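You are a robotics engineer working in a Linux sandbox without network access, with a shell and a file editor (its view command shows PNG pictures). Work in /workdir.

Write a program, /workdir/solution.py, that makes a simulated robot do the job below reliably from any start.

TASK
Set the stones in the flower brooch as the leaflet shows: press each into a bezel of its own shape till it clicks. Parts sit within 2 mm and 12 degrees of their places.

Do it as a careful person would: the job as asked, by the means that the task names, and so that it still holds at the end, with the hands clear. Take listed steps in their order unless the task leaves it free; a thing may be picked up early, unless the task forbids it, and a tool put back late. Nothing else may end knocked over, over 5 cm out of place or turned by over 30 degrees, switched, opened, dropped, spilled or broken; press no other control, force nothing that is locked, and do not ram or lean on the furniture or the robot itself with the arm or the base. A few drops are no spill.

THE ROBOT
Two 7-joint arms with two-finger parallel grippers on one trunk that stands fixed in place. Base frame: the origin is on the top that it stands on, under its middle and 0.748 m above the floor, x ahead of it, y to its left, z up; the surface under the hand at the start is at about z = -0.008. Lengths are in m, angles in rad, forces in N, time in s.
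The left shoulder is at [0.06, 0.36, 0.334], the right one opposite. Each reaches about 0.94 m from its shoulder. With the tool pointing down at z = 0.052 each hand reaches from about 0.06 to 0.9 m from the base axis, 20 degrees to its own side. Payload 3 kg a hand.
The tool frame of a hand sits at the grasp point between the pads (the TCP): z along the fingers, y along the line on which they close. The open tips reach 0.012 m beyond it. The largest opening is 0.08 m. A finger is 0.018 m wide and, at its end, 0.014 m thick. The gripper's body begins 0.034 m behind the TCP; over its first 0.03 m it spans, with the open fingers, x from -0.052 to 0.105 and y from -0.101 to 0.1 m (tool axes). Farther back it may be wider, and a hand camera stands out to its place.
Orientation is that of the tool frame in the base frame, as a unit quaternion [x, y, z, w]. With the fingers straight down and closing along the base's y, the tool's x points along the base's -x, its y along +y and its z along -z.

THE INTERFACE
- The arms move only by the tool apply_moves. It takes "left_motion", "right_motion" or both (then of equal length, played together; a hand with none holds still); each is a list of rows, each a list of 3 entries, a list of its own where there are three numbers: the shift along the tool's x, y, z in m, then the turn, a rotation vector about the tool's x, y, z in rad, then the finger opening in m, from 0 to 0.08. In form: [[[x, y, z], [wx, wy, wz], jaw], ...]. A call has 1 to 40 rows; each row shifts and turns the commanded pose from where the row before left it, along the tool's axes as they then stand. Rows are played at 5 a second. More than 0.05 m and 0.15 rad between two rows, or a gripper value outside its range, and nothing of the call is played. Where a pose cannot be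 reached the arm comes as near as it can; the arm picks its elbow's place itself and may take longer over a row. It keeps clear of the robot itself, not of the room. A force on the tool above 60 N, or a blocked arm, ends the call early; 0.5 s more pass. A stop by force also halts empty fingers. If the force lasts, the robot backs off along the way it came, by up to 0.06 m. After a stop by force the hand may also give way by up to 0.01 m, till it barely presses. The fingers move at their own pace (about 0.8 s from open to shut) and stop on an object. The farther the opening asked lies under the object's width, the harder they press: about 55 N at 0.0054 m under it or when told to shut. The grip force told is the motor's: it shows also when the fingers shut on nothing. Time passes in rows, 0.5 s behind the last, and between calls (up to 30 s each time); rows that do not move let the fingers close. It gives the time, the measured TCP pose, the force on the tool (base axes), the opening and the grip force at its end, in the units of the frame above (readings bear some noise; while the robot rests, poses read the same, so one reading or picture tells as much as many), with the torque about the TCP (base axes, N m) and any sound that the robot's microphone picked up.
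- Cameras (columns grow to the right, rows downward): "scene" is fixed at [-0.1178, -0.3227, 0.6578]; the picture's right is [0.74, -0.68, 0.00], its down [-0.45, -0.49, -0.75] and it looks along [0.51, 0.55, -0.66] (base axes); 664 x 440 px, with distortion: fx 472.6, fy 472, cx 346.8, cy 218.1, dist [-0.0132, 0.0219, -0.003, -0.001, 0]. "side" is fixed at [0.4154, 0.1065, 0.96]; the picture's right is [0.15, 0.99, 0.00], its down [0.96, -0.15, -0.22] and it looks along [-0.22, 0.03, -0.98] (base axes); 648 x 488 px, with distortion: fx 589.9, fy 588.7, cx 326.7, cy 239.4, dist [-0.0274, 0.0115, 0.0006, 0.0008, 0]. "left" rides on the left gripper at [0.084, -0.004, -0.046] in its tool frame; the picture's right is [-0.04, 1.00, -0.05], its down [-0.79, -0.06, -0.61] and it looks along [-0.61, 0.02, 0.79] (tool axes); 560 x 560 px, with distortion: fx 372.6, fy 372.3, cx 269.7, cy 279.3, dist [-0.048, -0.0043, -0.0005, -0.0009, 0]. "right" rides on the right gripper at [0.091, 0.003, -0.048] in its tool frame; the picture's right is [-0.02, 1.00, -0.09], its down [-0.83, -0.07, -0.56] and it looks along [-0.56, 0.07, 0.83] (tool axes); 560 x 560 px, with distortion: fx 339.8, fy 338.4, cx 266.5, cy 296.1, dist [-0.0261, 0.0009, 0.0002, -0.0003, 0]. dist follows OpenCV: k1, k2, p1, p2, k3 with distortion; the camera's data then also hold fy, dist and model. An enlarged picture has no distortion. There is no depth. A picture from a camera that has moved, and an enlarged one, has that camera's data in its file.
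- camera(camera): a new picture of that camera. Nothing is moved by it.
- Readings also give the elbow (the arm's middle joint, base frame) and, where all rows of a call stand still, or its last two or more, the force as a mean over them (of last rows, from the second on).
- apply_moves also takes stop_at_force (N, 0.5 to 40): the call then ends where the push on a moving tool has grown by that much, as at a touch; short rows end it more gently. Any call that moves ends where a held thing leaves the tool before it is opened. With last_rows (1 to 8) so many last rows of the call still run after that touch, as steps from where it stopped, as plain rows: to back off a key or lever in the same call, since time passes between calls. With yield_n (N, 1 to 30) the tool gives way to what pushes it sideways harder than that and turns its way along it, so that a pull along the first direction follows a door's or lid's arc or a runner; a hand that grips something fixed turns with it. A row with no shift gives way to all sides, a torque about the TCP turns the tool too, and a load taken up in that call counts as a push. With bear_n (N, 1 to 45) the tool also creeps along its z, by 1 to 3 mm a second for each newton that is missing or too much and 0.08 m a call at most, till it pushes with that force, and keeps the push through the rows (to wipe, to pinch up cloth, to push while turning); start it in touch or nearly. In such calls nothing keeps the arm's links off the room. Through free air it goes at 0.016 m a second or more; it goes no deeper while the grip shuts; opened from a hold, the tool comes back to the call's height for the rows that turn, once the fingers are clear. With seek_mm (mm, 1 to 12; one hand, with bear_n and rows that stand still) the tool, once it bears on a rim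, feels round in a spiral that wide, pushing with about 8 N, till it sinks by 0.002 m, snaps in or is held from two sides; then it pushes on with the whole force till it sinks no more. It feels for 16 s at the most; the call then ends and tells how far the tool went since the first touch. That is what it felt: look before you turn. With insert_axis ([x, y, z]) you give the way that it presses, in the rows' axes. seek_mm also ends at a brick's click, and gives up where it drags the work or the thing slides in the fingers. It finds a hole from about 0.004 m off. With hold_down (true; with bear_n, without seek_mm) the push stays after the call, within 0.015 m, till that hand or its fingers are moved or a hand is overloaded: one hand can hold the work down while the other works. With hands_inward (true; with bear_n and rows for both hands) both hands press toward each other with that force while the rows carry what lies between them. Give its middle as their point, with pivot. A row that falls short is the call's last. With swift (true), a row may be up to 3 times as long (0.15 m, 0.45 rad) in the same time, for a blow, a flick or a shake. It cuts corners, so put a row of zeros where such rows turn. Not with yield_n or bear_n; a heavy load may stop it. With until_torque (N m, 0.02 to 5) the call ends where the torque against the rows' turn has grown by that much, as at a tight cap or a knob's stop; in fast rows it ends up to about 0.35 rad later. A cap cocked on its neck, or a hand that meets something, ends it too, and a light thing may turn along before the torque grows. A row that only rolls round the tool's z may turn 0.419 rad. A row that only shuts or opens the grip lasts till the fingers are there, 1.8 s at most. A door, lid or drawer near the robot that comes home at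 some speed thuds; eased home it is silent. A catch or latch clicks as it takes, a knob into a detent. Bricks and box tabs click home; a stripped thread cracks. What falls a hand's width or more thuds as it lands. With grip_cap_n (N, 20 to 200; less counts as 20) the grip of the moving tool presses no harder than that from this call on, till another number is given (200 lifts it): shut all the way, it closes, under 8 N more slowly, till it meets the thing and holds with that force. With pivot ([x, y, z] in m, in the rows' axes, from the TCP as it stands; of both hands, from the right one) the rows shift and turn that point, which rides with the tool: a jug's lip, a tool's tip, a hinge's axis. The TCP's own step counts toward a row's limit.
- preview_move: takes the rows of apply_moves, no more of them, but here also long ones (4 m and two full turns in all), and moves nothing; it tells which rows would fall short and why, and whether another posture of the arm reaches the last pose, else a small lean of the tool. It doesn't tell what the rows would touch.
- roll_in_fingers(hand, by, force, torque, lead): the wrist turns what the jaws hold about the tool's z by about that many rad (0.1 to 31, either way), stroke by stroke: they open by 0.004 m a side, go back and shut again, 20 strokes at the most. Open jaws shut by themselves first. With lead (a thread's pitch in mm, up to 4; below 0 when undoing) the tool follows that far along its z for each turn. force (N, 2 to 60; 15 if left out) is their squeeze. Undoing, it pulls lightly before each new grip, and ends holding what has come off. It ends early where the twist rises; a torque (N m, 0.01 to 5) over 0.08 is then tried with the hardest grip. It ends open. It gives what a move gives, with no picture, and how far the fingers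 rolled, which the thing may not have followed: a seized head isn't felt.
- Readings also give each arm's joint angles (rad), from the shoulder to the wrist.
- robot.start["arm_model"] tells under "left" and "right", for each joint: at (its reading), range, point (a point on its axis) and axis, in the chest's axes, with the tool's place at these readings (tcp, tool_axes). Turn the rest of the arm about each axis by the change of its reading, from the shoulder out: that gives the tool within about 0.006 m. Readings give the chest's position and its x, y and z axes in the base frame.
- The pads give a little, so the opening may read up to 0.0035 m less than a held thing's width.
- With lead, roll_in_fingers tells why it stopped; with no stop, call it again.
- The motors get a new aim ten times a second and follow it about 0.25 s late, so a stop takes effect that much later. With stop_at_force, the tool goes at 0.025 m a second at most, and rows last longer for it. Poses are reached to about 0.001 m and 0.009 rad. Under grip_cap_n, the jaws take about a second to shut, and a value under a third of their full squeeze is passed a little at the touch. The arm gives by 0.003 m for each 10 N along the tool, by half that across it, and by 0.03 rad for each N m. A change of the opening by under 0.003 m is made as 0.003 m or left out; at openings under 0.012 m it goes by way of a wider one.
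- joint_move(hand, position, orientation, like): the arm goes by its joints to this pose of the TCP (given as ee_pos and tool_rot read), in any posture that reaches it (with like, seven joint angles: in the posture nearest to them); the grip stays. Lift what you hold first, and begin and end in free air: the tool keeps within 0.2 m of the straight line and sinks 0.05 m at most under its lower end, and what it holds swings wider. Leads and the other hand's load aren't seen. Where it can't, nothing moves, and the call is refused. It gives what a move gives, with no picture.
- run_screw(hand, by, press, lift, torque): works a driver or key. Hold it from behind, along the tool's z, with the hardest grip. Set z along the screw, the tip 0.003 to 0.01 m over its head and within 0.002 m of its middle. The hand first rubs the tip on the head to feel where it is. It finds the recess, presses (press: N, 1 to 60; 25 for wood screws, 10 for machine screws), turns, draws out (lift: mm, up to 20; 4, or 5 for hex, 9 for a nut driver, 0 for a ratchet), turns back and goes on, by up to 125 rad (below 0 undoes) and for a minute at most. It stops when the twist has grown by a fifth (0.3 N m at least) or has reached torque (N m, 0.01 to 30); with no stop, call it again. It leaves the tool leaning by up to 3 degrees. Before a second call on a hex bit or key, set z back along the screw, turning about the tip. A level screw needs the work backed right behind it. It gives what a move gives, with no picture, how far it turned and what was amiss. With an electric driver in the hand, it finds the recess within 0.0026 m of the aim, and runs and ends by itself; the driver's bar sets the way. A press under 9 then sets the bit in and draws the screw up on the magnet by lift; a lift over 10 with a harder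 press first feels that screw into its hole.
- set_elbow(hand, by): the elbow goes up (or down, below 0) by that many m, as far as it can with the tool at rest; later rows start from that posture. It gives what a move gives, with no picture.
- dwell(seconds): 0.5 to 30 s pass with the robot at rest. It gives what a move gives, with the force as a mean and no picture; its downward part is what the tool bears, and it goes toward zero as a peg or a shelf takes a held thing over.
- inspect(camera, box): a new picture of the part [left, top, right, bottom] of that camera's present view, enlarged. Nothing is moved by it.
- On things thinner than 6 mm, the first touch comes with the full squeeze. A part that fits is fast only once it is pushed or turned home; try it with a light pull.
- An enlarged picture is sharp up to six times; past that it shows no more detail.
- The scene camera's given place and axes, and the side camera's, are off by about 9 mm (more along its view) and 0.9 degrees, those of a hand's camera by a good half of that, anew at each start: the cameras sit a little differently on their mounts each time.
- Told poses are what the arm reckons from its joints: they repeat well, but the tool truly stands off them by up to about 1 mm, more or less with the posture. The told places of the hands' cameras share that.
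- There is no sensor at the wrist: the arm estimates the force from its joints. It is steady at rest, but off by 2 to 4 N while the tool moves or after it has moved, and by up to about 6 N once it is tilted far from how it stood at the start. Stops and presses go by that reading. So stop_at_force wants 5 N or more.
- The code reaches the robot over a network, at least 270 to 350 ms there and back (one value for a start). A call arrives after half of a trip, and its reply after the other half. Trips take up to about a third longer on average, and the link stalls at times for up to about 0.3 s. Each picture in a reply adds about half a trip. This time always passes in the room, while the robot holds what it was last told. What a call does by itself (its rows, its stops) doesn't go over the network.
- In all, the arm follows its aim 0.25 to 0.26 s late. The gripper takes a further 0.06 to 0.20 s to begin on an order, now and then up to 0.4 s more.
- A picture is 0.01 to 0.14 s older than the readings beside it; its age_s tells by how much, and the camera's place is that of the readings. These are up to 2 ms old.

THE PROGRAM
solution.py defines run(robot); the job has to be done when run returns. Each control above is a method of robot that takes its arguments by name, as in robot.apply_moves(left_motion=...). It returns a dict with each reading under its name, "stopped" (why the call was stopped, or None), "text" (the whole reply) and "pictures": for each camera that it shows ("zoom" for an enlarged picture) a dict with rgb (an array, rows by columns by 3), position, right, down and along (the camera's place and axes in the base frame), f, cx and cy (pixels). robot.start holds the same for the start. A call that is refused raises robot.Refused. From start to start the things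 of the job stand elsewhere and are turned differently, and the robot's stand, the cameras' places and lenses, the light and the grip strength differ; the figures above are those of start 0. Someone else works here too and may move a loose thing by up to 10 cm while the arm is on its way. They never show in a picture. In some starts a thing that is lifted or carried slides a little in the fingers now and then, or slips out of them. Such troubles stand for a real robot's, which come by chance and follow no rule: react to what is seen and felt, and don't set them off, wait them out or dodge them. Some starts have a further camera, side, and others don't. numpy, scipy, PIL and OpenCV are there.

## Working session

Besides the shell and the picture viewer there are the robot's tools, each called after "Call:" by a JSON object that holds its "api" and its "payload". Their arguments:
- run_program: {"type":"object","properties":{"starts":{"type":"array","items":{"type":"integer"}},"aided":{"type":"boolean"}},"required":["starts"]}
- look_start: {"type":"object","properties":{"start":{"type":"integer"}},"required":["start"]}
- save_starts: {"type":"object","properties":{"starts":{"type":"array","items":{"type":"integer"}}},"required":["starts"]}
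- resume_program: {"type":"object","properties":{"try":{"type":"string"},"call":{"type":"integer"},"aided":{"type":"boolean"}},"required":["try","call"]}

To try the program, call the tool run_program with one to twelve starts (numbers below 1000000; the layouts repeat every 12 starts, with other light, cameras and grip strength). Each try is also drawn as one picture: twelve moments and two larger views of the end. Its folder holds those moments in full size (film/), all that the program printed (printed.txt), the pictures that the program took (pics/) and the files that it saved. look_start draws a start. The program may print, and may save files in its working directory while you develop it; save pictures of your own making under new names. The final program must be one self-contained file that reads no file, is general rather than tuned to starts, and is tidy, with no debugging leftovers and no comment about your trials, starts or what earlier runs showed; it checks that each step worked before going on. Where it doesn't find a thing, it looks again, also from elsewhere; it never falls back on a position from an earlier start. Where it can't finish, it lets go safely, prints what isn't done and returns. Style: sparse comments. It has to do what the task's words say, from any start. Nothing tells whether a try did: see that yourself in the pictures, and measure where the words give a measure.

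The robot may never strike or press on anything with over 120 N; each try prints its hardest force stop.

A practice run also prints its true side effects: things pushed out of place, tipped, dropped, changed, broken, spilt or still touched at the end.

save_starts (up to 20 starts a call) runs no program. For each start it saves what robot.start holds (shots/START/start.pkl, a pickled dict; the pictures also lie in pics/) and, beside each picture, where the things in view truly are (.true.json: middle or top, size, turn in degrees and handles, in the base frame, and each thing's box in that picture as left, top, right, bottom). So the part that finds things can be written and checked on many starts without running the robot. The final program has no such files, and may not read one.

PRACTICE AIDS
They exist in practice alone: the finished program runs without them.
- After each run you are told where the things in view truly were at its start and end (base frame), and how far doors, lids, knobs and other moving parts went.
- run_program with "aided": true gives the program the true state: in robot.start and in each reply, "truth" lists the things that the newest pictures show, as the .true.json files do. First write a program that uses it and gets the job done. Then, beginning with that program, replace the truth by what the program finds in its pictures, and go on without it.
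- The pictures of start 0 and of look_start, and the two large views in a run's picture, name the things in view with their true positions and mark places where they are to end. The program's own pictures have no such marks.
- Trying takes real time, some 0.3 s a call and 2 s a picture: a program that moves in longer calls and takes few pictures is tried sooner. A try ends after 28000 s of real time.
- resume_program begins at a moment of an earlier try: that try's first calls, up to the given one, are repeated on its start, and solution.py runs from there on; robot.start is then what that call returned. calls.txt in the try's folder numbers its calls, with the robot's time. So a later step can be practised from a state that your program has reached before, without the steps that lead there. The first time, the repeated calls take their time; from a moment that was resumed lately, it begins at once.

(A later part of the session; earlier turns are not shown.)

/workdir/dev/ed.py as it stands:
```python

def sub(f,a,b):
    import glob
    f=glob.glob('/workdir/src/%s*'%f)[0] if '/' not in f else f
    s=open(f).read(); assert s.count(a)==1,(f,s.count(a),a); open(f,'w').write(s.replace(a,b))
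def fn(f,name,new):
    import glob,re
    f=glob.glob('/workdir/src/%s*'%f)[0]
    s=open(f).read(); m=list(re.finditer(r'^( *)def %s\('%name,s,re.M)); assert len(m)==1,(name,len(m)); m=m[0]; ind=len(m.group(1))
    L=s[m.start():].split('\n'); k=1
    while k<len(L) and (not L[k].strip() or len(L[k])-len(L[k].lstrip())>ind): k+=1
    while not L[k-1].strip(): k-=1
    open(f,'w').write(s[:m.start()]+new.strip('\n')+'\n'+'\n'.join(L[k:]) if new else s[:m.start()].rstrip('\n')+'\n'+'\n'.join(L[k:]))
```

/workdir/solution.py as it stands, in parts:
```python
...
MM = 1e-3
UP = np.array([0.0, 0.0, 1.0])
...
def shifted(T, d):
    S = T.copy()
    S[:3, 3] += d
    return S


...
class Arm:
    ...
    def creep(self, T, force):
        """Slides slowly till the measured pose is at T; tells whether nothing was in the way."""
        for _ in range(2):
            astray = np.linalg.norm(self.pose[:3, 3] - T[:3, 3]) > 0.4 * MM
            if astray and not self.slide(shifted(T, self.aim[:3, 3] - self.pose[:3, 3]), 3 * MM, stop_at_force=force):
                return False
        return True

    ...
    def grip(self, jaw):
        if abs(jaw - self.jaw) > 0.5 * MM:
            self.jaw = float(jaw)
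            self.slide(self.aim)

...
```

```bash
cd /workdir && ls && cat build.sh && wc -l src/*.py && cat src/70_job.py
```

```text
build.sh
dev
pics
runs
shots
solution.py
src
start0
tmp
cd /workdir; if [ "$1" = final ]; then cat src/*.py > solution.py; else cat src/*.py dev/debug.py $1 > solution.py; fi; python -c "import runpy;runpy.run_path('/workdir/solution.py')"; wc -l solution.py
   98 src/10_core.py
   71 src/20_shapes.py
  169 src/30_view.py
  158 src/40_stones.py
  141 src/45_scene.py
   98 src/50_kin.py
  151 src/55_room.py
  299 src/60_arm.py
  107 src/65_grasp.py
  459 src/70_job.py
 1751 total


# ---------------------------------------------------------------- the job

OVERVIEWS = np.array([(0.3, 0.14, 0.55), (0.3, -0.05, 0.55), (0.28, 0.3, 0.45), (0.35, -0.25, 0.55)])
SURVEY_EYES = np.array([(0, -0.08, 0.5), (0.06, 0.08, 0.45), (-0.08, 0, 0.45), (0.05, -0.2, 0.45)])


class Job:
    def __init__(self, robot):
        self.room = Room()
        self.right, self.left = self.arms = [Arm(robot, side, self.room) for side in ("right", "left")]
        self.right.other, self.left.other = self.left, self.right
        self.holder = self.held = self.grasp = None
        self.ready, self.stale, self.surveys, self.letdowns = False, True, 0, []
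        self.mishaps = (Setback, robot.Refused)
        self.dice = np.random.default_rng(0)

    # -- getting to know the place

    def prepare(self):
        room, right, left = self.room, self.right, self.left
        for arm in self.arms:
            arm.slide(shifted(arm.aim, max(0, 0.38 - arm.aim[2, 3]) * UP), 0.04)
        for arm in (left, right):
            arm.park(OVERVIEWS[0])
            arm.mount = arm.told
            fingers = arm.look_at_fingers()
            arm.mount, share = mount_from_fingers(fingers, arm.told)
            if share < 0.5:
                raise Setback("a hand camera could not be calibrated")
        block, scale = self.find_block(0.02)
        views = [right.look(block[:3, 3], 0.11)]
        block = facing(views[0], block, scale)
        _, room.block, room.scale, _ = fit_mount(fingers, views, right.told, block, scale, right.mount)
        ahead = self.look_ahead()
        self.note_surroundings(ahead)
        for side in (1, -1):
            right.point_camera(carry(block, (side * 0.11, -0.03, 0.17)), block[:3, 3], yaw_of(block) + np.pi / 2 + side * 1.3)
            views.append(right.look(block[:3, 3], 0.1))
        right.mount, room.block, room.scale, share = fit_mount(fingers, views, right.told, room.block, room.scale, right.mount)
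        if share < 0.6:
            raise Setback("the brooch's block could not be measured")
        room.table = room.block[2, 3] - TABLE_DEPTH * room.scale
        for view in ahead:
            view.cam = view.tool @ right.mount
        self.note_surroundings(ahead)
        self.ready = True

    def find_block(self, z):
        self.right.grip(0.08)
        for eye in OVERVIEWS:
            self.right.point_camera(eye, eye * (1, 1, 0) + (0.07, 0, 0))
            found = spot_block(self.right.look(), z)
            if found:
                return found
        raise Setback("the brooch is not in sight")

    def look_ahead(self):
        views = []
        for y in self.room.block[1, 3] + np.array([-0.3, -0.14, 0.02, 0.18]):
            self.right.point_camera(np.array([0.3, y, 0.52]), np.array([0.5, y, 0]))
            views.append(self.right.look())
        return views

    def note_surroundings(self, views):
        points = np.vstack([stereo_points(*pair) for pair in combinations(views, 2)])
        self.room.note_leaflets(find_leaflets(points, self.room.table, self.room.block[1, 3] - 0.17))
        self.room.note_other_kit(views[:1])

    def track_block(self, view, reach):
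        """The block's pose as the view shows it, or None where it isn't near its last place."""
        room = self.room
        for stone in room.seated.values():
            view.hide(stone.corners)

        def place(x, _):
            return scaled(inv(view.cam) @ room.block @ frame(x[:3], x[3:]), room.scale)

        sigma, far = [5 * MM, 5 * MM, 0.7 * MM, 0.002, 0.002, 0.05], max(21, reach * view.px_per_m(room.block[:3, 3]))
        x, share = best_fit((fit_edges([view], lambda *_: BLOCK_EDGES, place, sigma, [*first, 5, 3, 2])
                             for first in ([8], [], [far, 14, 8], [18, 12, 8])), 0.9)
        if share < 0.5:
            return None
        seen = room.block @ frame(x[:3], x[3:])
        room.move_block(flat(*seen[:2, 3], room.block[2, 3], yaw_of(seen)))
        return seen

    def survey(self, kind):
        """Looks the table over for loose stones, each time from another place."""
        room, arm = self.room, self.right
        thorough = self.surveys > 0
        centre = carry(room.block, (0, 0.02, 0)) * (1, 1, 0)
        eye = centre + SURVEY_EYES[self.surveys % len(SURVEY_EYES)]
        self.surveys += 1
        arm.rise()
        arm.grip(0.08)
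        arm.point_camera(eye, centre + (0.05, 0, 0))
        brooch = arm.look(room.block[:3, 3], 0.12)
        if self.track_block(brooch, 0.02) is None:
            block, _ = self.find_block(room.block[2, 3])
            room.move_block(block @ flat(0, 0, 0, np.pi * (block[:3, 0] @ room.block[:3, 0] < 0)))
            self.note_surroundings(self.look_ahead())
            raise Setback("the board has moved")
        spots = []
        for x, y in product((-0.22, -0.03, 0.16), (-0.315, -0.105, 0.105, 0.315) if thorough else (-0.21, 0, 0.21)):
            view = arm.look(centre + (x, y, 0), 0.125)
            spots += [(strength, self.ground_seen(view, uv)) for strength, uv in specks(view, room.table) if view.sees(uv, 12)]
        earlier, room.loose, visited = room.loose, [], []

        def note(stone, trust):
            stone.tries = max([old.tries for old in earlier if apart(old.middle, stone.middle) < 0.011], default=0)
            room.note_stone(stone, trust - 0.15 * sum(apart(stone.middle, p) < 0.011 for p in self.letdowns))

        for strength, spot in sorted(spots, key=lambda pair: -pair[0]):
            if strength < (0.12 if thorough else 0.2) or len(visited) > 60 or min(map(room.surplus, OUTLINE)) >= int(thorough):
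                break
            known = visited + [stone.middle for stone in room.loose]
            if self.may_hold_stone(spot, brooch.eye) and all(apart(spot, p) > 0.012 for p in known):
                visited.append(spot)
                stone = recognise([arm.look(spot, 0.03)], spot, 0.011, room.scale)[0]
                note(stone, stone.merit)
        doubtful = sorted((stone for stone in room.loose if stone.trust <= SURE), key=lambda stone: -stone.trust)
        room.loose = [stone for stone in room.loose if stone not in doubtful[3:]]
        strength, spot = tinted_spot(brooch, room, kind, self.letdowns)
        if room.surplus(kind) < 0 and (thorough or strength > 0.085):
            note(Stone(kind, flat(*spot), room.scale), SURE + strength - 0.085)
        self.stale = False

    def ground_seen(self, view, uv):
        """The ground under a stone that shows at the pixel uv."""
        room = self.room
        for z in (room.block[2, 3], room.block[2, 3] - MAT_DEPTH * room.scale, room.table):
            spot = room.ground_at(view.on_plane(uv, z + 5 * MM))
            if spot[2] > z - MM:
                return spot

    def may_hold_stone(self, spot, eye):
        room = self.room
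        ray = spot + np.outer((0.01, 0.04, 0.08, 0.14, 0.2), unit(eye - spot))
        return (not room.on_block(spot) and spot[0] > -0.1
                and gap_to_any(room.tall + room.other_kit, np.vstack([ray, spot - MM * UP])).min() > 0
                and gap_to_balls(self.left.balls(self.left.q), ray).min() > -0.01)

    # -- one stone

    def viewpoint(self, stone, views):
        """An arm and a tool pose for a close, unhindered look, from another side than the views so far."""
        solids, level = self.room.low(but=stone), self.room.level
        best = (np.inf, None, None)
        stands = ((0, 0, 0), (0.05, 0, 1.0), (-0.06, 0.03, 1.0), (0.06, 0.08, 2.0), (-0.13, 0.08, 2.5))
        for arm, (ahead, lift, cost), yaw in product(self.arms, stands, np.radians(np.arange(0, 360, 30))):
            T = flat(*stone.middle[:2], level + lift, yaw + stone.tries) @ DOWN @ flat(-ahead, 0, 0)
            sight = unit((T @ arm.mount)[:3, 3] - stone.middle)
            cost += 2 * (arm is self.left) + self.dice.uniform(0, 0.5 * stone.tries)
            cost += 3 * (gap_to_any(solids, stone.corners[::3, None] + np.outer((0.008, 0.014, 0.024), sight)).min() < -MM)
            if cost + 0.5 < best[0] and all(sight @ unit(view.eye - stone.middle) < 0.77 for view in views):
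                best = min(best, (cost + arm.reach(T)[0], arm, T), key=lambda option: option[0])
        if best[0] == np.inf:
            raise Setback("no place to look at a stone from")
        return best[1:]

    def examine(self, stone, kind):
        """Finds the stone's kind and pose from two close views."""
        room, views = self.room, []
        try:
            for _ in range(2):
                arm, T = self.viewpoint(stone, views)
                arm.travel(T)
                arm.grip(0.05)
                views.append(arm.look(stone.middle, 0.032))
        except Setback:
            stone.tries += 1
            if stone.trust > SURE:
                raise
        room.loose.remove(stone)
        seen = identify(views, np.append(stone.middle[:2], stone.bottom), kind, room) if len(views) == 2 else None
        if not seen or seen.quality < (0.5 if room.on_block(seen.middle) else 0.43):
            self.letdowns.append(stone.middle)
            self.stale = stone.trust > SURE
            raise Setback("no stone shows where one was expected")
        seen.tries = stone.tries
        room.note_stone(seen, CHECKED)
        return seen

    def choose_grasp(self, stone, due):
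        """An arm and a grasp: one that can go straight to the bezel, or else the best for laying the stone down anew."""
        solids, block = self.room.low(but=stone), self.room.block

        def cheapest(choices, onward):
            best = (np.inf, None, None)
            options = [(cost + 2 * (arm is self.left) + self.dice.uniform(0, 0.3 * stone.tries), arm, grasp)
                       for (cost, grasp), arm in product(choices, self.arms)]
            for cost, arm, grasp in sorted(options, key=lambda option: option[0]):
                if cost + 0.7 < best[0] and arm.fits(grasp.tool, grasp.jaws, solids):
                    cost += arm.reach(grasp.tool)[0]
                    if cost + 0.3 < best[0]:
                        best = min(best, (cost + onward(arm, grasp), arm, grasp), key=lambda option: option[0])
            return best

        def seating(arm, grasp):
            return min([way[0] for way in seatings(self.room, arm, stone.within(inv(grasp.tool)), grasp.width)], default=np.inf)

        best = cheapest([(grasp.cost, grasp) for grasp in grasps(stone, block) if grasp.square and due], seating)
        if best[0] >= 10 + 3 * stone.tries:
            for spread, lift, sweeps in LAST_RESORTS:
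                rated = [(grasp.cost + landings(self.right, stone.within(inv(grasp.tool)))[0][0], grasp)
                         for grasp in grasps(stone, block, spread * MM)]
                best = cheapest([(cost + 0.05 * abs(sweep), grasp.aside(sweep * MM, lift * MM))
                                 for (cost, grasp), sweep in product(rated, sweeps)], lambda arm, grasp: 0)
                if best[0] < np.inf:
                    break
        return best[1:]

    def pick(self, arm, stone, grasp):
        arm.travel(grasp.tool)
        arm.grip(grasp.jaws[0])
        arm.nudge(shifted(grasp.tool, NEAR))
        seen = stone.fitted([arm.look(stone.middle, 0.028)], [3 * MM, 3 * MM, 0.3 * MM, 0.01, 0.01, 0.05], 4 * MM)
        T = grasp.tool
        if seen.quality > 0.4:
            T = shifted(T, (seen.middle - stone.middle) * (1, 1, 0))
        elif stone.tries < 2:
            raise Setback("the stone is no longer under the hand")
        arm.creep(T, 8)
        if np.linalg.norm(arm.pose[:3, 3] - T[:3, 3]) > 2 * MM:
            raise Setback("the fingers did not get round the stone")
        if grasp.low:
            # The fingertips have to be on the ground, or they would ride up on the stone's point.
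            arm.slide(shifted(arm.aim, -5 * MM * UP), 0.6 * MM, stop_at_force=5)
        arm.grip(0)
        if not 6 * MM < arm.width < grasp.width + 2 * MM:
            arm.grip(grasp.width + PLAY)
            raise Setback("the fingers did not close on the stone")
        if abs(arm.width - grasp.width + 1.5 * MM) > 2.5 * MM:
            grasp = grasp._replace(square=False)
        self.room.loose.remove(stone)
        short = (T[:3, 3] - arm.pose[:3, 3]) @ T[:3, :3] * (1, 0, 1) + (0, grasp.sweep, 0)
        self.holder, self.held, self.grasp = arm, stone.within(frame(short) @ inv(grasp.tool)), grasp
        arm.rise()
        self.check_hold()

    def strokes(self, stone):
        """Free ways along which the stone can be pushed, with a cost that is low where it gains room."""
        room = self.room
        ground = room.ground_at(stone.middle)
        raised = [planes for planes in room.low(but=stone) + room.tall if gap_to(planes, ground - MM * UP) > 0]
        balls = np.vstack([arm.balls(arm.rest(stone.middle)) for arm in self.arms])
        for stroke in at_height(ngon(24, 0.035), 0) @ room.block[:3, :3].T:
            path = stone.middle + np.outer(np.linspace(0, 1, 6), stroke)
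            gaps, end, over = gap_to_any(raised, path), path[-1], path + 0.06 * UP
            headroom = np.minimum(gap_to_any(room.tall, over), gap_to_balls(balls, over))
            level = room.ground_at(end + 0.3 * stroke)[2] == ground[2] and end[0] > min(0.05, stone.middle[0])
            if level and gaps.min() > min(0.012, gaps[0] - MM) and headroom[-1] > min(0.1, headroom[0] - 5 * MM):
                yield 30 * apart(end, room.block[:3, 3]) - 150 * (min(0.15, headroom[-1]) + min(0.03, gaps[-1])), stroke

    def shove(self, stone):
        """Pushes a stone that no grasp reaches toward more room."""
        solids, best = self.room.low(but=stone), (np.inf, None, None, None)
        options = [(cost + more + 2 * (arm is self.left) + self.dice.uniform(0, 0.3 * stone.tries), arm, T, stroke)
                   for cost, stroke in self.strokes(stone) for more, T in shoves(stone, stroke) for arm in self.arms]
        for cost, arm, T, stroke in sorted(options, key=lambda option: option[0]):
            poses = [shifted(T, part * stroke) for part in (0, 0.5, 1)]
            if cost + 0.7 < best[0] and all(arm.fits(pose, [0], solids) and arm.reach(pose)[0] < np.inf for pose in poses):
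                best = min(best, (cost + max(arm.reach(pose)[0] for pose in poses), arm, T, stroke), key=lambda option: option[0])
        _, arm, T, stroke = best
        if not arm:
            raise Setback("the stone can't be taken where it lies")
        arm.travel(T)
        arm.grip(0)
        arm.nudge(shifted(T, NEAR))
        if arm.creep(T, 8) and arm.slide(shifted(arm.aim, stroke), 3 * MM, stop_at_force=8):
            self.room.loose.remove(stone)
            self.room.note_stone(stone.moved(0.85 * stroke), CHECKED)
        arm.rise()

    def check_hold(self):
        if self.holder.width < 5 * MM:
            self.let_go(0)
            raise Setback("the stone slipped out of the fingers")

    def let_go(self, jaw):
        """Opens to jaw and counts the stone as lying below."""
        arm, stone = self.holder, self.held.within(self.holder.pose)
        self.room.note_stone(stone.moved((self.room.ground_at(stone.middle)[2] - stone.bottom) * UP), CHECKED)
        self.holder = self.held = None
        arm.grip(jaw)

    def free_spots(self):
        """Places on the mat where a stone can be taken from all sides, the best first."""
        room, s = self.room, self.room.scale
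        spots = carry(room.block, box_points((-0.175, -0.06, -MAT_DEPTH), (0.175, 0.1, -MAT_DEPTH), 0.015, 0) * s)
        space = np.minimum(gap_to_any([planes for planes in room.low() if planes[-1, 3] > spots[0, 2] + MM], spots), 0.05)
        inset = np.minimum(-gap_to(prism(room.block, BOARD * s, 1), spots), 0.04)
        headroom = np.minimum(gap_to_any(room.leaflets, spots + 0.06 * UP), 0.13)
        right, left = (np.linalg.norm((spots - arm.chain.shoulder)[:, :2], axis=1) for arm in self.arms)
        merit = 3 * space + 2 * inset + headroom - np.maximum(right, 0.62) + np.minimum(left, 0.3)
        chosen = []
        for spot in spots[np.argsort(-merit)]:
            if all(np.linalg.norm(spot - other) > 0.03 for other in chosen):
                chosen.append(spot)
        return chosen[:12]

    def lay_down(self):
        """Lays the held stone on a free spot, turned as far upright as the hand can."""
        arm, solids = self.holder, self.room.low()
        best = (np.inf, None)
        for (cost, T), (rank, spot) in product(landings(arm, self.held), enumerate(self.free_spots())):
            for yaw in np.radians(np.arange(0, 360, 20)):
                place = flat(*spot, yaw) @ T
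                if cost + 0.3 * rank + 0.7 < best[0] and arm.fits(place, (self.grasp.width + 2 * PLAY,), solids):
                    best = min(best, (cost + 0.3 * rank + arm.reach(place)[0], place), key=lambda option: option[0])
        self.set_down(self.grasp.tool if best[0] == np.inf else best[1])

    def set_down(self, T):
        arm = self.holder
        arm.travel(T)
        arm.nudge(shifted(T, NEAR))
        self.check_hold()
        arm.slide(shifted(T, arm.aim[:3, 3] - arm.pose[:3, 3]), 3 * MM, stop_at_force=6)
        self.let_go(self.grasp.width + PLAY)
        arm.rise()

    def press(self):
        """Brings the held stone over a bezel, lines it up by sight and presses it home."""
        room, arm, held = self.room, self.holder, self.held
        ways = seatings(room, arm, held, self.grasp.width)
        if not ways:
            raise Setback("no bezel is in reach")
        _, i, turn = min(ways, key=lambda way: way[0] + self.dice.uniform(0, held.tries - 1))
        T = room.seat(i) @ turn @ inv(held.pose)
        arm.travel(T)
        arm.clicked = False
        for attempt in range(4):
            self.check_hold()
            arm.nudge(shifted(T, 0.013 * UP))
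            T = self.line_up(i, turn)
            if self.push_home(T, attempt):
                break
            arm.slide(shifted(arm.aim, 8 * MM * UP), 2 * MM)
        else:
            self.stale = True
            raise Setback("the stone did not click into its bezel")
        self.holder = self.held = None
        room.seated[i] = Stone(held.kind, room.seat(i) @ turn, room.scale)
        self.surveys = 0
        arm.grip(self.grasp.width + 4 * MM)
        arm.rise()

    def line_up(self, i, turn):
        """The tool pose that puts the held stone, as it now sits in the fingers, into bezel i."""
        arm = self.holder
        expected = self.held.within(arm.pose)
        wide, close = arm.look(), arm.look(expected.middle, 0.022)
        self.check_hold()
        expected = self.held.within(close.tool)
        stone = in_fingers(expected, close)
        wide.hide(stone.corners)
        block = self.track_block(wide, 6 * MM)
        if block is None:
            self.stale = True
            raise Setback("the brooch is not where it was")
        slid = np.linalg.norm(stone.middle - expected.middle)
        if stone.quality < 0.55 - 0.1 * self.held.tries or stone.tilt > 0.14 or slid > 2.8 * MM:
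            raise Setback("the stone has shifted in the fingers")
        seat = self.room.seat(i, block) @ turn
        twist = wrap(yaw_of(seat) - yaw_of(stone.pose))
        tool = shifted(arm.aim, close.tool[:3, 3] - arm.aim[:3, 3])
        return flat(*seat[:3, 3], twist * (abs(twist) > 0.02)) @ frame(-stone.pose[:3, 3]) @ tool

    def push_home(self, T, attempt):
        """Lowers the stone till it touches and presses it in; tells whether it clicked."""
        arm = self.holder
        over = shifted(T, 5 * MM * UP) @ flat((0, 1.2, -1.2, 0)[attempt] * MM, 0, 0)
        if arm.creep(over, 10):
            arm.slide(shifted(arm.aim, -0.012 * UP), 0.8 * MM, stop_at_force=6 + attempt)
        if arm.pose[2, 3] < over[2, 3] - 0.5 * MM:
            arm.bear_down(T)
        if not arm.clicked and arm.pose[2, 3] < T[2, 3] + 2.2 * MM:
            # The stone is inside the bezel, but the fingertips may be standing on its rim: take the stone higher up.
            stone = self.held.within(arm.pose)
            arm.grip(self.grasp.width + 4 * MM)
            arm.creep(shifted(arm.aim, 2 * MM * UP), 10)
            arm.grip(0)
            self.held = stone.within(inv(arm.pose))
            arm.bear_down(T)
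        return arm.clicked

    # -- all of them

    def candidate(self, kind):
        """The most promising stone of this kind; failing that, after a fresh survey, anything that could be one."""
        room = self.room
        stones = [stone for stone in room.loose if stone.kind == kind and stone.trust > SURE]
        if stones or not self.surveys:
            return max(stones, key=lambda stone: stone.trust + 0.4 * room.on_block(stone.middle) - 0.1 * stone.tries, default=None)
        stones = [stone for stone in room.loose if stone.trust <= SURE or (stone.trust < CHECKED and room.surplus(stone.kind) > 0)]
        return min(stones, key=lambda stone: abs(stone.trust - SURE) + 0.1 * (stone.tries + (stone.kind != kind)), default=None)

    def advance(self, kind):
        """Takes one step toward setting a stone of this kind."""
        room = self.room
        if not self.ready:
            return self.prepare()
        if self.held:
            self.check_hold()
            return self.lay_down()
        stone = self.candidate(kind)
        if self.stale or not stone:
            return self.survey(kind)
        stone = self.examine(stone, kind)
        if stone.kind != kind:
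            return
        arm, grasp = self.choose_grasp(stone, not room.on_block(stone.middle))
        stone.tries += 1
        neighbours = [other for other in room.loose if other.trust > SURE and 0 < apart(other.middle, stone.middle) < 0.045]
        if not grasp and neighbours and stone.tries % 2:
            stone = min(neighbours, key=lambda other: apart(other.middle, stone.middle) + other.tries)
            stone = self.examine(stone, stone.kind)
            arm, grasp = self.choose_grasp(stone, False)
            stone.tries += 1
        if not grasp:
            return self.shove(stone)
        self.pick(arm, stone, grasp)
        if grasp.square:
            self.press()

    def work(self):
        for kind, *_ in BEZELS:
            count = len(self.room.seated)
            for _ in range(40):
                try:
                    self.advance(kind)
                except self.mishaps as setback:
                    print(f"{kind}: {setback}")
                if len(self.room.seated) > count:
                    break
            else:
                return

    def finish(self):
        for arm in self.arms:
            try:
                if arm is self.holder:
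                    arm.slide(shifted(arm.aim, (self.room.table - arm.aim[2, 3]) * UP), 3 * MM, stop_at_force=6)
                    self.let_go(self.grasp.width + PLAY)
                arm.park(OVERVIEWS[0])
            except self.mishaps as setback:
                print(f"{arm.side} arm not parked: {setback}")
        missing = [bezel[0] for i, bezel in enumerate(BEZELS) if i not in self.room.seated]
        print("not set: " + ", ".join(missing) if missing else "all stones are set")


def run(robot):
    job = Job(robot)
    try:
        job.work()
    finally:
        job.finish()
```

```bash
cd /workdir && cat src/60_arm.py
```

```text
# ---------------------------------------------------------------- one arm

class Setback(Exception):
    """A step did not work out; the job looks again and goes on from what it sees."""


class NoWay(Setback):
    """The arm did not set out, because no way was found."""


def camera_pose(pic):
    return frame(pic["position"], Rot.from_matrix(np.column_stack([pic["right"], pic["down"], pic["along"]])).as_rotvec())


PARKED = {"left": flat(0.37, 0.73, 0.43, 0.87) @ DOWN, "right": flat(0.48, -0.24, 0.43, 0.28) @ DOWN}
NEAR = 0.02 * UP
CLEARANCE = 6 * MM


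class Arm:
    def __init__(self, robot, side, room):
        self.robot, self.side, self.room, self.other = robot, side, room, None
        self.chain = Chain(robot.start, side)
        self.lens = robot.start["pictures"][side]
        self.clicked = False
        self.note(robot.start)
        self.aim, self.jaw = self.pose, 0.08
        self.told = self.mount = inv(self.pose) @ camera_pose(self.lens)
        self.rests = self.chain.postures(PARKED[side], 200)
        self.rests = self.rests[self.link_gap(self.chain.forward(self.rests)[1], BODY) > 0.02]
        self.rest_centres = self.chain.forward(self.rests)[1]
        self.shunned = deque(maxlen=20)
        self.dice = np.random.default_rng(0)

    def note(self, reply):
        position, turn, angles, self.width = (reply[f"{self.side}_{name}"] for name in ("ee_pos", "tool_rot", "joint angles", "width"))
        self.pose, self.q = frame(position, Rot.from_quat(turn).as_rotvec()), np.array(angles)
        for sound in re.findall("snap|click|pop", str(reply.get("heard"))):
            self.clicked = sound != "pop"
        return not reply.get("stopped") and not any("out of reach" in key for key in reply)

    # -- what is free

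    @property
    def hand(self):
        return np.vstack([PALM, carry(self.mount, CAMERA)])

    def balls(self, q):
        """The body and this arm in the posture q, as obstacles to the other arm."""
        return np.vstack([BODY, np.column_stack([self.chain.forward(q)[1], self.chain.radius])])

    def link_gap(self, centres, balls):
        link, radius = self.chain.link, self.chain.radius
        moving, inner, outer = (link > 0) & (link < 6), link < 2, np.arange(len(link)) >= np.searchsorted(link, 5) - 2
        P = centres[:, moving]
        gap = np.min([gap_to_any(self.room.tall, P), gap_to_balls(balls, P) - self.chain.berth[moving],
                      P[..., 2] - self.room.table - 0.03], 0)
        own = np.linalg.norm(centres[:, outer, None] - centres[:, None, inner], axis=-1) - radius[outer, None] - radius[inner]
        return np.minimum((gap - radius[moving]).min(1), own.min((1, 2))) - 8 * MM

    def hand_gap(self, tools, balls):
        tools = tools[..., None, :, :]
        P = apply(tools, np.vstack([self.hand, box_points((-0.01, -0.028, 0.015), (0.01, 0.028, 0.015))]))
        keep = apply(tools, KEEP_OFF[:, :3])
        x, y, _ = np.abs(self.chain.shoulder)
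        columns = np.hypot(keep[..., 0] - x, np.abs(keep[..., 1]) - y) - KEEP_OFF[:, 3] + 4 * MM
        return np.min([gap.min(-1) for gap in (gap_to_any(self.room.tall, P), gap_to_balls(balls, P) - 6 * MM, columns)], 0)

    def fits(self, T, jaws, solids):
        """Whether the hand at T, with each of these openings, is clear of the solids and of the leaflets."""
        tips = carry(T, np.vstack([P for jaw in jaws for P in both_fingers(FINGERTIP, jaw)]))
        close = [planes for planes in solids + self.room.tall if gap_to(planes, T[:3, 3]) < 0.06]
        if close and gap_to_any(close, tips).min() < 0.3 * MM:
            return False
        return gap_to_any(solids, carry(T, np.vstack([self.hand, *both_fingers(FINGER, max(jaws))]))).min() > 2 * MM

    def rest(self, work):
        """The parked posture that leaves the other arm most room over the point work."""
        column = np.array([(*work[:2], z, 0) for z in (0.2, 0.27, 0.34, 0.41, 0.5)])
        space = (gap_to_balls(column, self.rest_centres) - self.chain.radius).min(1)
        return self.rests[np.argmin(self.chain.strain(self.rests) - 60 * np.minimum(space, 0.13)
                                    + 2 * (np.abs(self.rests - self.q).max(1) > 0.1))]

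    def free_postures(self, T, balls):
        """The postures that reach T clear of everything, and how awkward and cramped each is."""
        gap = self.hand_gap(T, balls)
        Q = self.chain.postures(T) if gap > CLEARANCE else np.zeros((0, 7))
        for q in self.shunned:
            Q = Q[np.abs(Q - q).max(1) > 0.15]
        if not len(Q):
            return Q, np.zeros(0)
        spare = np.minimum(gap, self.link_gap(self.chain.forward(Q)[1], balls)) - CLEARANCE
        return Q[spare > 0], self.chain.strain(Q[spare > 0]) + 2 * np.exp(-spare[spare > 0] / CLEARANCE)

    def above(self, T):
        return shifted(T, max(0.0, self.room.level - T[2, 3]) * UP)

    def reach(self, T):
        """Cost of working at T, and the posture above it from which to come down; infinite where that can't be."""
        balls = self.other.balls(self.other.rest(T[:3, 3]))
        low, low_cost = high, high_cost = self.free_postures(T, balls)
        if len(low) and T[2, 3] < self.room.level:
            high, high_cost = self.free_postures(self.above(T), balls)
        if not len(high):
            return np.inf, None
        change = cdist(high, low, "chebyshev")
        cost = np.where(change < 0.6, low_cost + 2 * change, np.inf).min(1) + 0.15 * np.abs(high - self.q).sum(1) + 0.3 * high_cost
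        return cost.min(), high[cost.argmin()]

    def route(self, goal):
        """Postures that lead to goal by straight joint moves, high enough and clear of everything."""
        balls = self.other.balls(self.other.q)

        def gaps(Q):
            tools, centres = self.chain.forward(Q)
            return tools[:, :3, 3], np.array([self.link_gap(centres, balls).min(), self.hand_gap(tools, balls).min(),
                                              tools[:, 2, 3].min() - self.room.level + 0.012])

        def free(a, b):
            p, gap = gaps(np.linspace(a, b, 3 + int(np.abs(b - a).max() / 0.04)))
            return ((gap > least).all() and np.linalg.norm(p - np.linspace(p[0], p[-1], len(p)), axis=1).max() < 0.15
                    and p[:, 2].min() > min(p[0, 2], p[-1, 2]) - 0.035)

        def grow(tree, via):
            nearest = sorted(tree, key=lambda path: np.abs(path[-1] - via).sum())[:3]
            for path, part in [(path, 1) for path in tree[:1] + nearest] + [(nearest[0], part) for part in (0.5, 0.25, 0.1)]:
                q = path[-1] + part * (via - path[-1])
                if free(path[-1], q):
                    tree.append(path + [q])
                    return tree[-1] if part == 1 else None

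        ends, least = gaps(np.array([self.q, goal]))
        least = np.minimum(least - 3 * MM, (0.01, 0.01, CLEARANCE))
        if free(self.q, goal):
            return [goal]
        onward, backward = [[self.q]], [[goal]]
        for spread in np.linspace(0.01, 1, 400):
            least = np.minimum(least, max(4 * MM, 0.012 - 0.016 * spread))
            t = np.clip(self.dice.normal(0.5, 0.15 + 2 * spread), 0, 1)
            blend = self.q + t * (goal - self.q) + self.dice.normal(0, 0.4 * spread, 7)
            T = self.chain.forward(blend)[0]
            T[:3, 3] = ends[0] + t * (ends[1] - ends[0]) + self.dice.uniform((-0.2, -0.2, 0), (0.2, 0.2, 0.35)) * spread ** 0.7
            Q, _ = self.free_postures(T, balls)
            if len(Q):
                via = Q[np.abs(Q - blend).sum(1).argmin()]
                head, tail = grow(onward, via), grow(backward, via)
                if head and tail:
                    path = head + tail[-2::-1]
                    for i in range(len(path) - 2, 0, -1):
                        if free(path[i - 1], path[i + 1]):
                            del path[i]
                    return path[1:]
        self.shunned.append(goal)
        raise NoWay("no clear way for the arm")

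    # -- moving

    def slide(self, T, step=0.01, **options):
        """Moves the tool on a straight line; tells whether it got there."""
        shift, turn = T[:3, 3] - self.aim[:3, 3], rotvec(inv(self.aim) @ T)
        n = int(np.clip(np.ceil(max(np.linalg.norm(shift) / step, np.linalg.norm(turn) / 0.1)), 1, 40))
        rows = [[(shift / n @ (self.aim @ frame(w=turn * i / n))[:3, :3]).tolist(), (turn / n).tolist(), self.jaw]
                for i in range(n)]
        arrived = self.note(self.robot.apply_moves(**{f"{self.side}_motion": rows}, **options))
        self.aim = T if arrived else shifted(T, self.pose[:3, 3] - T[:3, 3])
        return arrived

    def creep(self, T, force):
        """Slides slowly till the measured pose is at T; tells whether nothing was in the way."""
        for _ in range(2):
            astray = np.linalg.norm(self.pose[:3, 3] - T[:3, 3]) > 0.4 * MM
            if astray and not self.slide(shifted(T, self.aim[:3, 3] - self.pose[:3, 3]), 3 * MM, stop_at_force=force):
                return False
        return True

    def bear_down(self, T):
        """From a touch over T, presses ever harder till there is a click, and eases off."""
        touch = shifted(self.aim, (self.pose[2, 3] - self.aim[2, 3]) * UP)
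        # For each newton the arm yields upward and a little away from its shoulder.
        give = 0.42 * MM * (UP + 0.27 * unit((T[:3, 3] - self.chain.shoulder) * (1, 1, 0)))
        for force in (12, 20, 28, 37, 47):
            if self.clicked or not self.slide(shifted(touch, -force * give), 1.5 * MM) or apart(self.pose[:3, 3], T[:3, 3]) > 3.5 * MM:
                break
        self.slide(shifted(self.aim, self.pose[:3, 3] - self.aim[:3, 3]), 4 * MM)

    def grip(self, jaw):
        if abs(jaw - self.jaw) > 0.5 * MM:
            self.jaw = float(jaw)
            self.slide(self.aim)

    def jump(self, T, q):
        try:
            arrived = self.note(self.robot.joint_move(hand=self.side, position=T[:3, 3].tolist(), like=q.tolist(),
                                                      orientation=Rot.from_matrix(T[:3, :3]).as_quat().tolist()))
        except self.robot.Refused as refusal:
            self.shunned.append(q)
            raise NoWay(f"a move was refused: {refusal}")
        self.aim = T if arrived else self.pose
        if not arrived:
            raise Setback("a move was cut short")

    def nudge(self, T):
        """A short move through free air that keeps the posture."""
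        Q = self.chain.postures(T, 400)
        change = np.abs(Q - self.q).max(1, initial=0)
        if len(Q) and change.min() < 0.7:
            with suppress(NoWay):
                return self.jump(T, Q[change.argmin()])
        if not self.slide(T, stop_at_force=10):
            raise Setback("a short move was cut short")

    def rise(self):
        if self.aim[2, 3] < self.room.level - 2 * MM:
            top = self.above(self.aim)
            self.slide(shifted(self.aim, np.minimum(NEAR, top[2, 3] - self.aim[2, 3])))
            if self.aim[2, 3] < self.room.level - 2 * MM:
                try:
                    self.nudge(top)
                except Setback:
                    self.slide(top)

    def follow(self, T, q):
        self.rise()
        for _ in range(4):
            for via in self.route(q)[:-1]:
                self.jump(self.chain.forward(via)[0], via)
                if np.abs(self.q - via).max() > 0.25:
                    break
            else:
                return self.jump(T, q)
        raise Setback("the arm keeps taking another posture")

    def park(self, work):
        q = self.rest(work)
        while np.abs(q - self.q).max() > 0.15:
            try:
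                return self.follow(PARKED[self.side], q)
            except NoWay:
                if self.aim[2, 3] > 0.35 or not self.slide(shifted(self.aim, 0.1 * UP), stop_at_force=10):
                    raise

    def travel(self, T):
        """Goes to T, or to the travelling height above it, once the other arm has made room."""
        work = T[:3, 3]
        try:
            self.other.park(work)
        except NoWay:
            self.park(self.other.pose[:3, 3])
            self.other.park(work)
        for attempt in range(5):
            with suppress(NoWay):
                if attempt == 2:
                    self.park(self.other.pose[:3, 3])
                cost, q = self.reach(T)
                if cost == np.inf:
                    break
                return self.follow(self.above(T), q)
        raise Setback("a pose is out of reach")

    # -- looking

    def point_camera(self, eye, target, yaw=0.0):
        """Brings the camera as near to eye as it can, looking at target."""
        home = unit((self.chain.shoulder + (0.3, 0, 0) - eye) * (1, 1, 0))
        for pull, lift, turn in sorted(product(np.arange(0, 0.3, 0.04), (0, 0.06, 0.15), (0, 0.5, -0.5, 1, -1)),
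                                       key=lambda o: o[0] + o[1] + 0.1 * abs(o[2])):
            place = eye + pull * home + lift * UP
            T = flat(0, 0, 0, yaw + turn) @ DOWN
            T = frame(w=Rot.align_vectors([unit(target - place)], [(T @ self.mount)[:3, 2]])[0].as_rotvec()) @ T
            T = shifted(T, place - (T @ self.mount)[:3, 3])
            if self.reach(T)[0] < 8:
                return self.travel(T)
        raise Setback("no place to look from")

    def look(self, point=None, radius=0.0):
        """A picture of what lies within radius of point, or of all that the camera sees."""
        size = np.array(self.lens["rgb"].shape[1::-1])
        box = np.append((0, 0), size)
        if point is not None:
            x, y, depth = carry(inv(self.pose @ self.mount), point)
            zoom = self.lens["f"] / max(depth, 0.02)
            half = int(np.clip(radius * zoom, size.min() / 12, size.min() / 2))
            middle = np.clip(np.round([x * zoom + self.lens["cx"], y * zoom + self.lens["cy"]]), half, size - half)
            box = np.append(middle - half, middle + half)
        pic = self.robot.inspect(camera=self.side, box=box.astype(int).tolist())["pictures"]["zoom"]
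        view = View(pic, camera_pose(pic) @ inv(self.told), self.mount, self.width)
        if self.mount is not self.told:
            for part in both_fingers(FINGERTIP * 1.05, self.width - 0.6 * MM) + both_fingers(FINGER * (1, 1.2, 1), self.width - 4 * MM):
                view.hide(carry(view.tool, part))
        return view

    def look_at_fingers(self):
        views = []
        for jaw, places, radius in ((0.05, (-0.03, 0.03), 0.024), (0.02, (0,), 0.032)):
            self.grip(jaw)
            views += [self.look(carry(self.pose, (0, y, 0.002)), radius) for y in places]
        return views
```

```bash
cd /workdir && python - <<'EOF'
exec(open('dev/ed.py').read())
sub('70','''            arm.grip(self.grasp.width + 4 * MM)
            arm.creep(shifted(arm.aim, 2 * MM * UP), 10)
''','''            arm.grip(self.grasp.width + 4 * MM)
            if arm.clicked:
                return True
            arm.creep(shifted(arm.aim, 2 * MM * UP), 10)
''')
EOF
sh build.sh final && cp solution.py tmp/final_v2.py && grep -n -i -E "truth|debug|open\(|imwrite|pickle|aided|trial" solution.py; grep -n "#" solution.py | head -60; head -30 solution.py
```

```text
1753 solution.py
17:# ---------------------------------------------------------------- frames
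101:# ---------------------------------------------------------------- the kit's shapes (at scale 1)
161:# In the leaflet's order: kind, x, y and turn, in the frame of the top of the block that carries the brooch.
172:# ---------------------------------------------------------------- pictures and edges
341:# ---------------------------------------------------------------- seeing stones
447:    # Upside down, a stone has nearly the same outline, but at another height.
499:# ---------------------------------------------------------------- seeing the fingers, the block and the leaflets
640:# ---------------------------------------------------------------- kinematics
685:        # The robot keeps its wrist this much farther from its own parts.
738:# ---------------------------------------------------------------- obstacles
782:# Points of the hand, each with the distance from an arm's column at which the robot stops it.
785:# The trunk's pole and the backs of the arms' bases, as spheres (x, y, z, radius).
788:# The pole's foot, the space behind it and its bracket; the plates that the arms stand on.
792:# Space kept free beyond the right shoulder, and ahead of the work until the leaflets have been measured.
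869:                # Past the outermost sheets, the wall may come forward.
889:# ---------------------------------------------------------------- one arm
930:    # -- what is free
1044:    # -- moving
1067:        # For each newton the arm yields upward and a little away from its shoulder.
1148:    # -- looking
1188:# ---------------------------------------------------------------- ways to hold a stone
1191:# Ever rougher grasps for a stone in a tight place: how far out on the pads it may sit, lift and sweeps (mm).
1295:# ---------------------------------------------------------------- the job
1311:    # -- getting to know the place
1437:    # -- one stone
1521:            # The fingertips have to be on the ground, or they would ride up on the stone's point.
1672:            # The stone is inside the bezel, but the fingertips may be standing on its rim: take the stone higher up.
1683:    # -- all of them
"""Sets the pearl, petals, leaves and buds in the flower brooch, finding everything with the hands' cameras."""
import re
from collections import deque, namedtuple
from contextlib import suppress
from functools import cached_property
from itertools import combinations, product

import cv2
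import numpy as np
from scipy.spatial.distance import cdist
from scipy.spatial.transform import Rotation as Rot

MM = 1e-3
UP = np.array([0.0, 0.0, 1.0])


# ---------------------------------------------------------------- frames

def unit(v):
    v = np.asarray(v, float)
    return v / (np.linalg.norm(v, axis=-1, keepdims=True) + 1e-12)


def dot(a, b):
    return (a * b).sum(-1)


def wrap(a, period=2 * np.pi):
    return (a + period / 2) % period - period / 2
```

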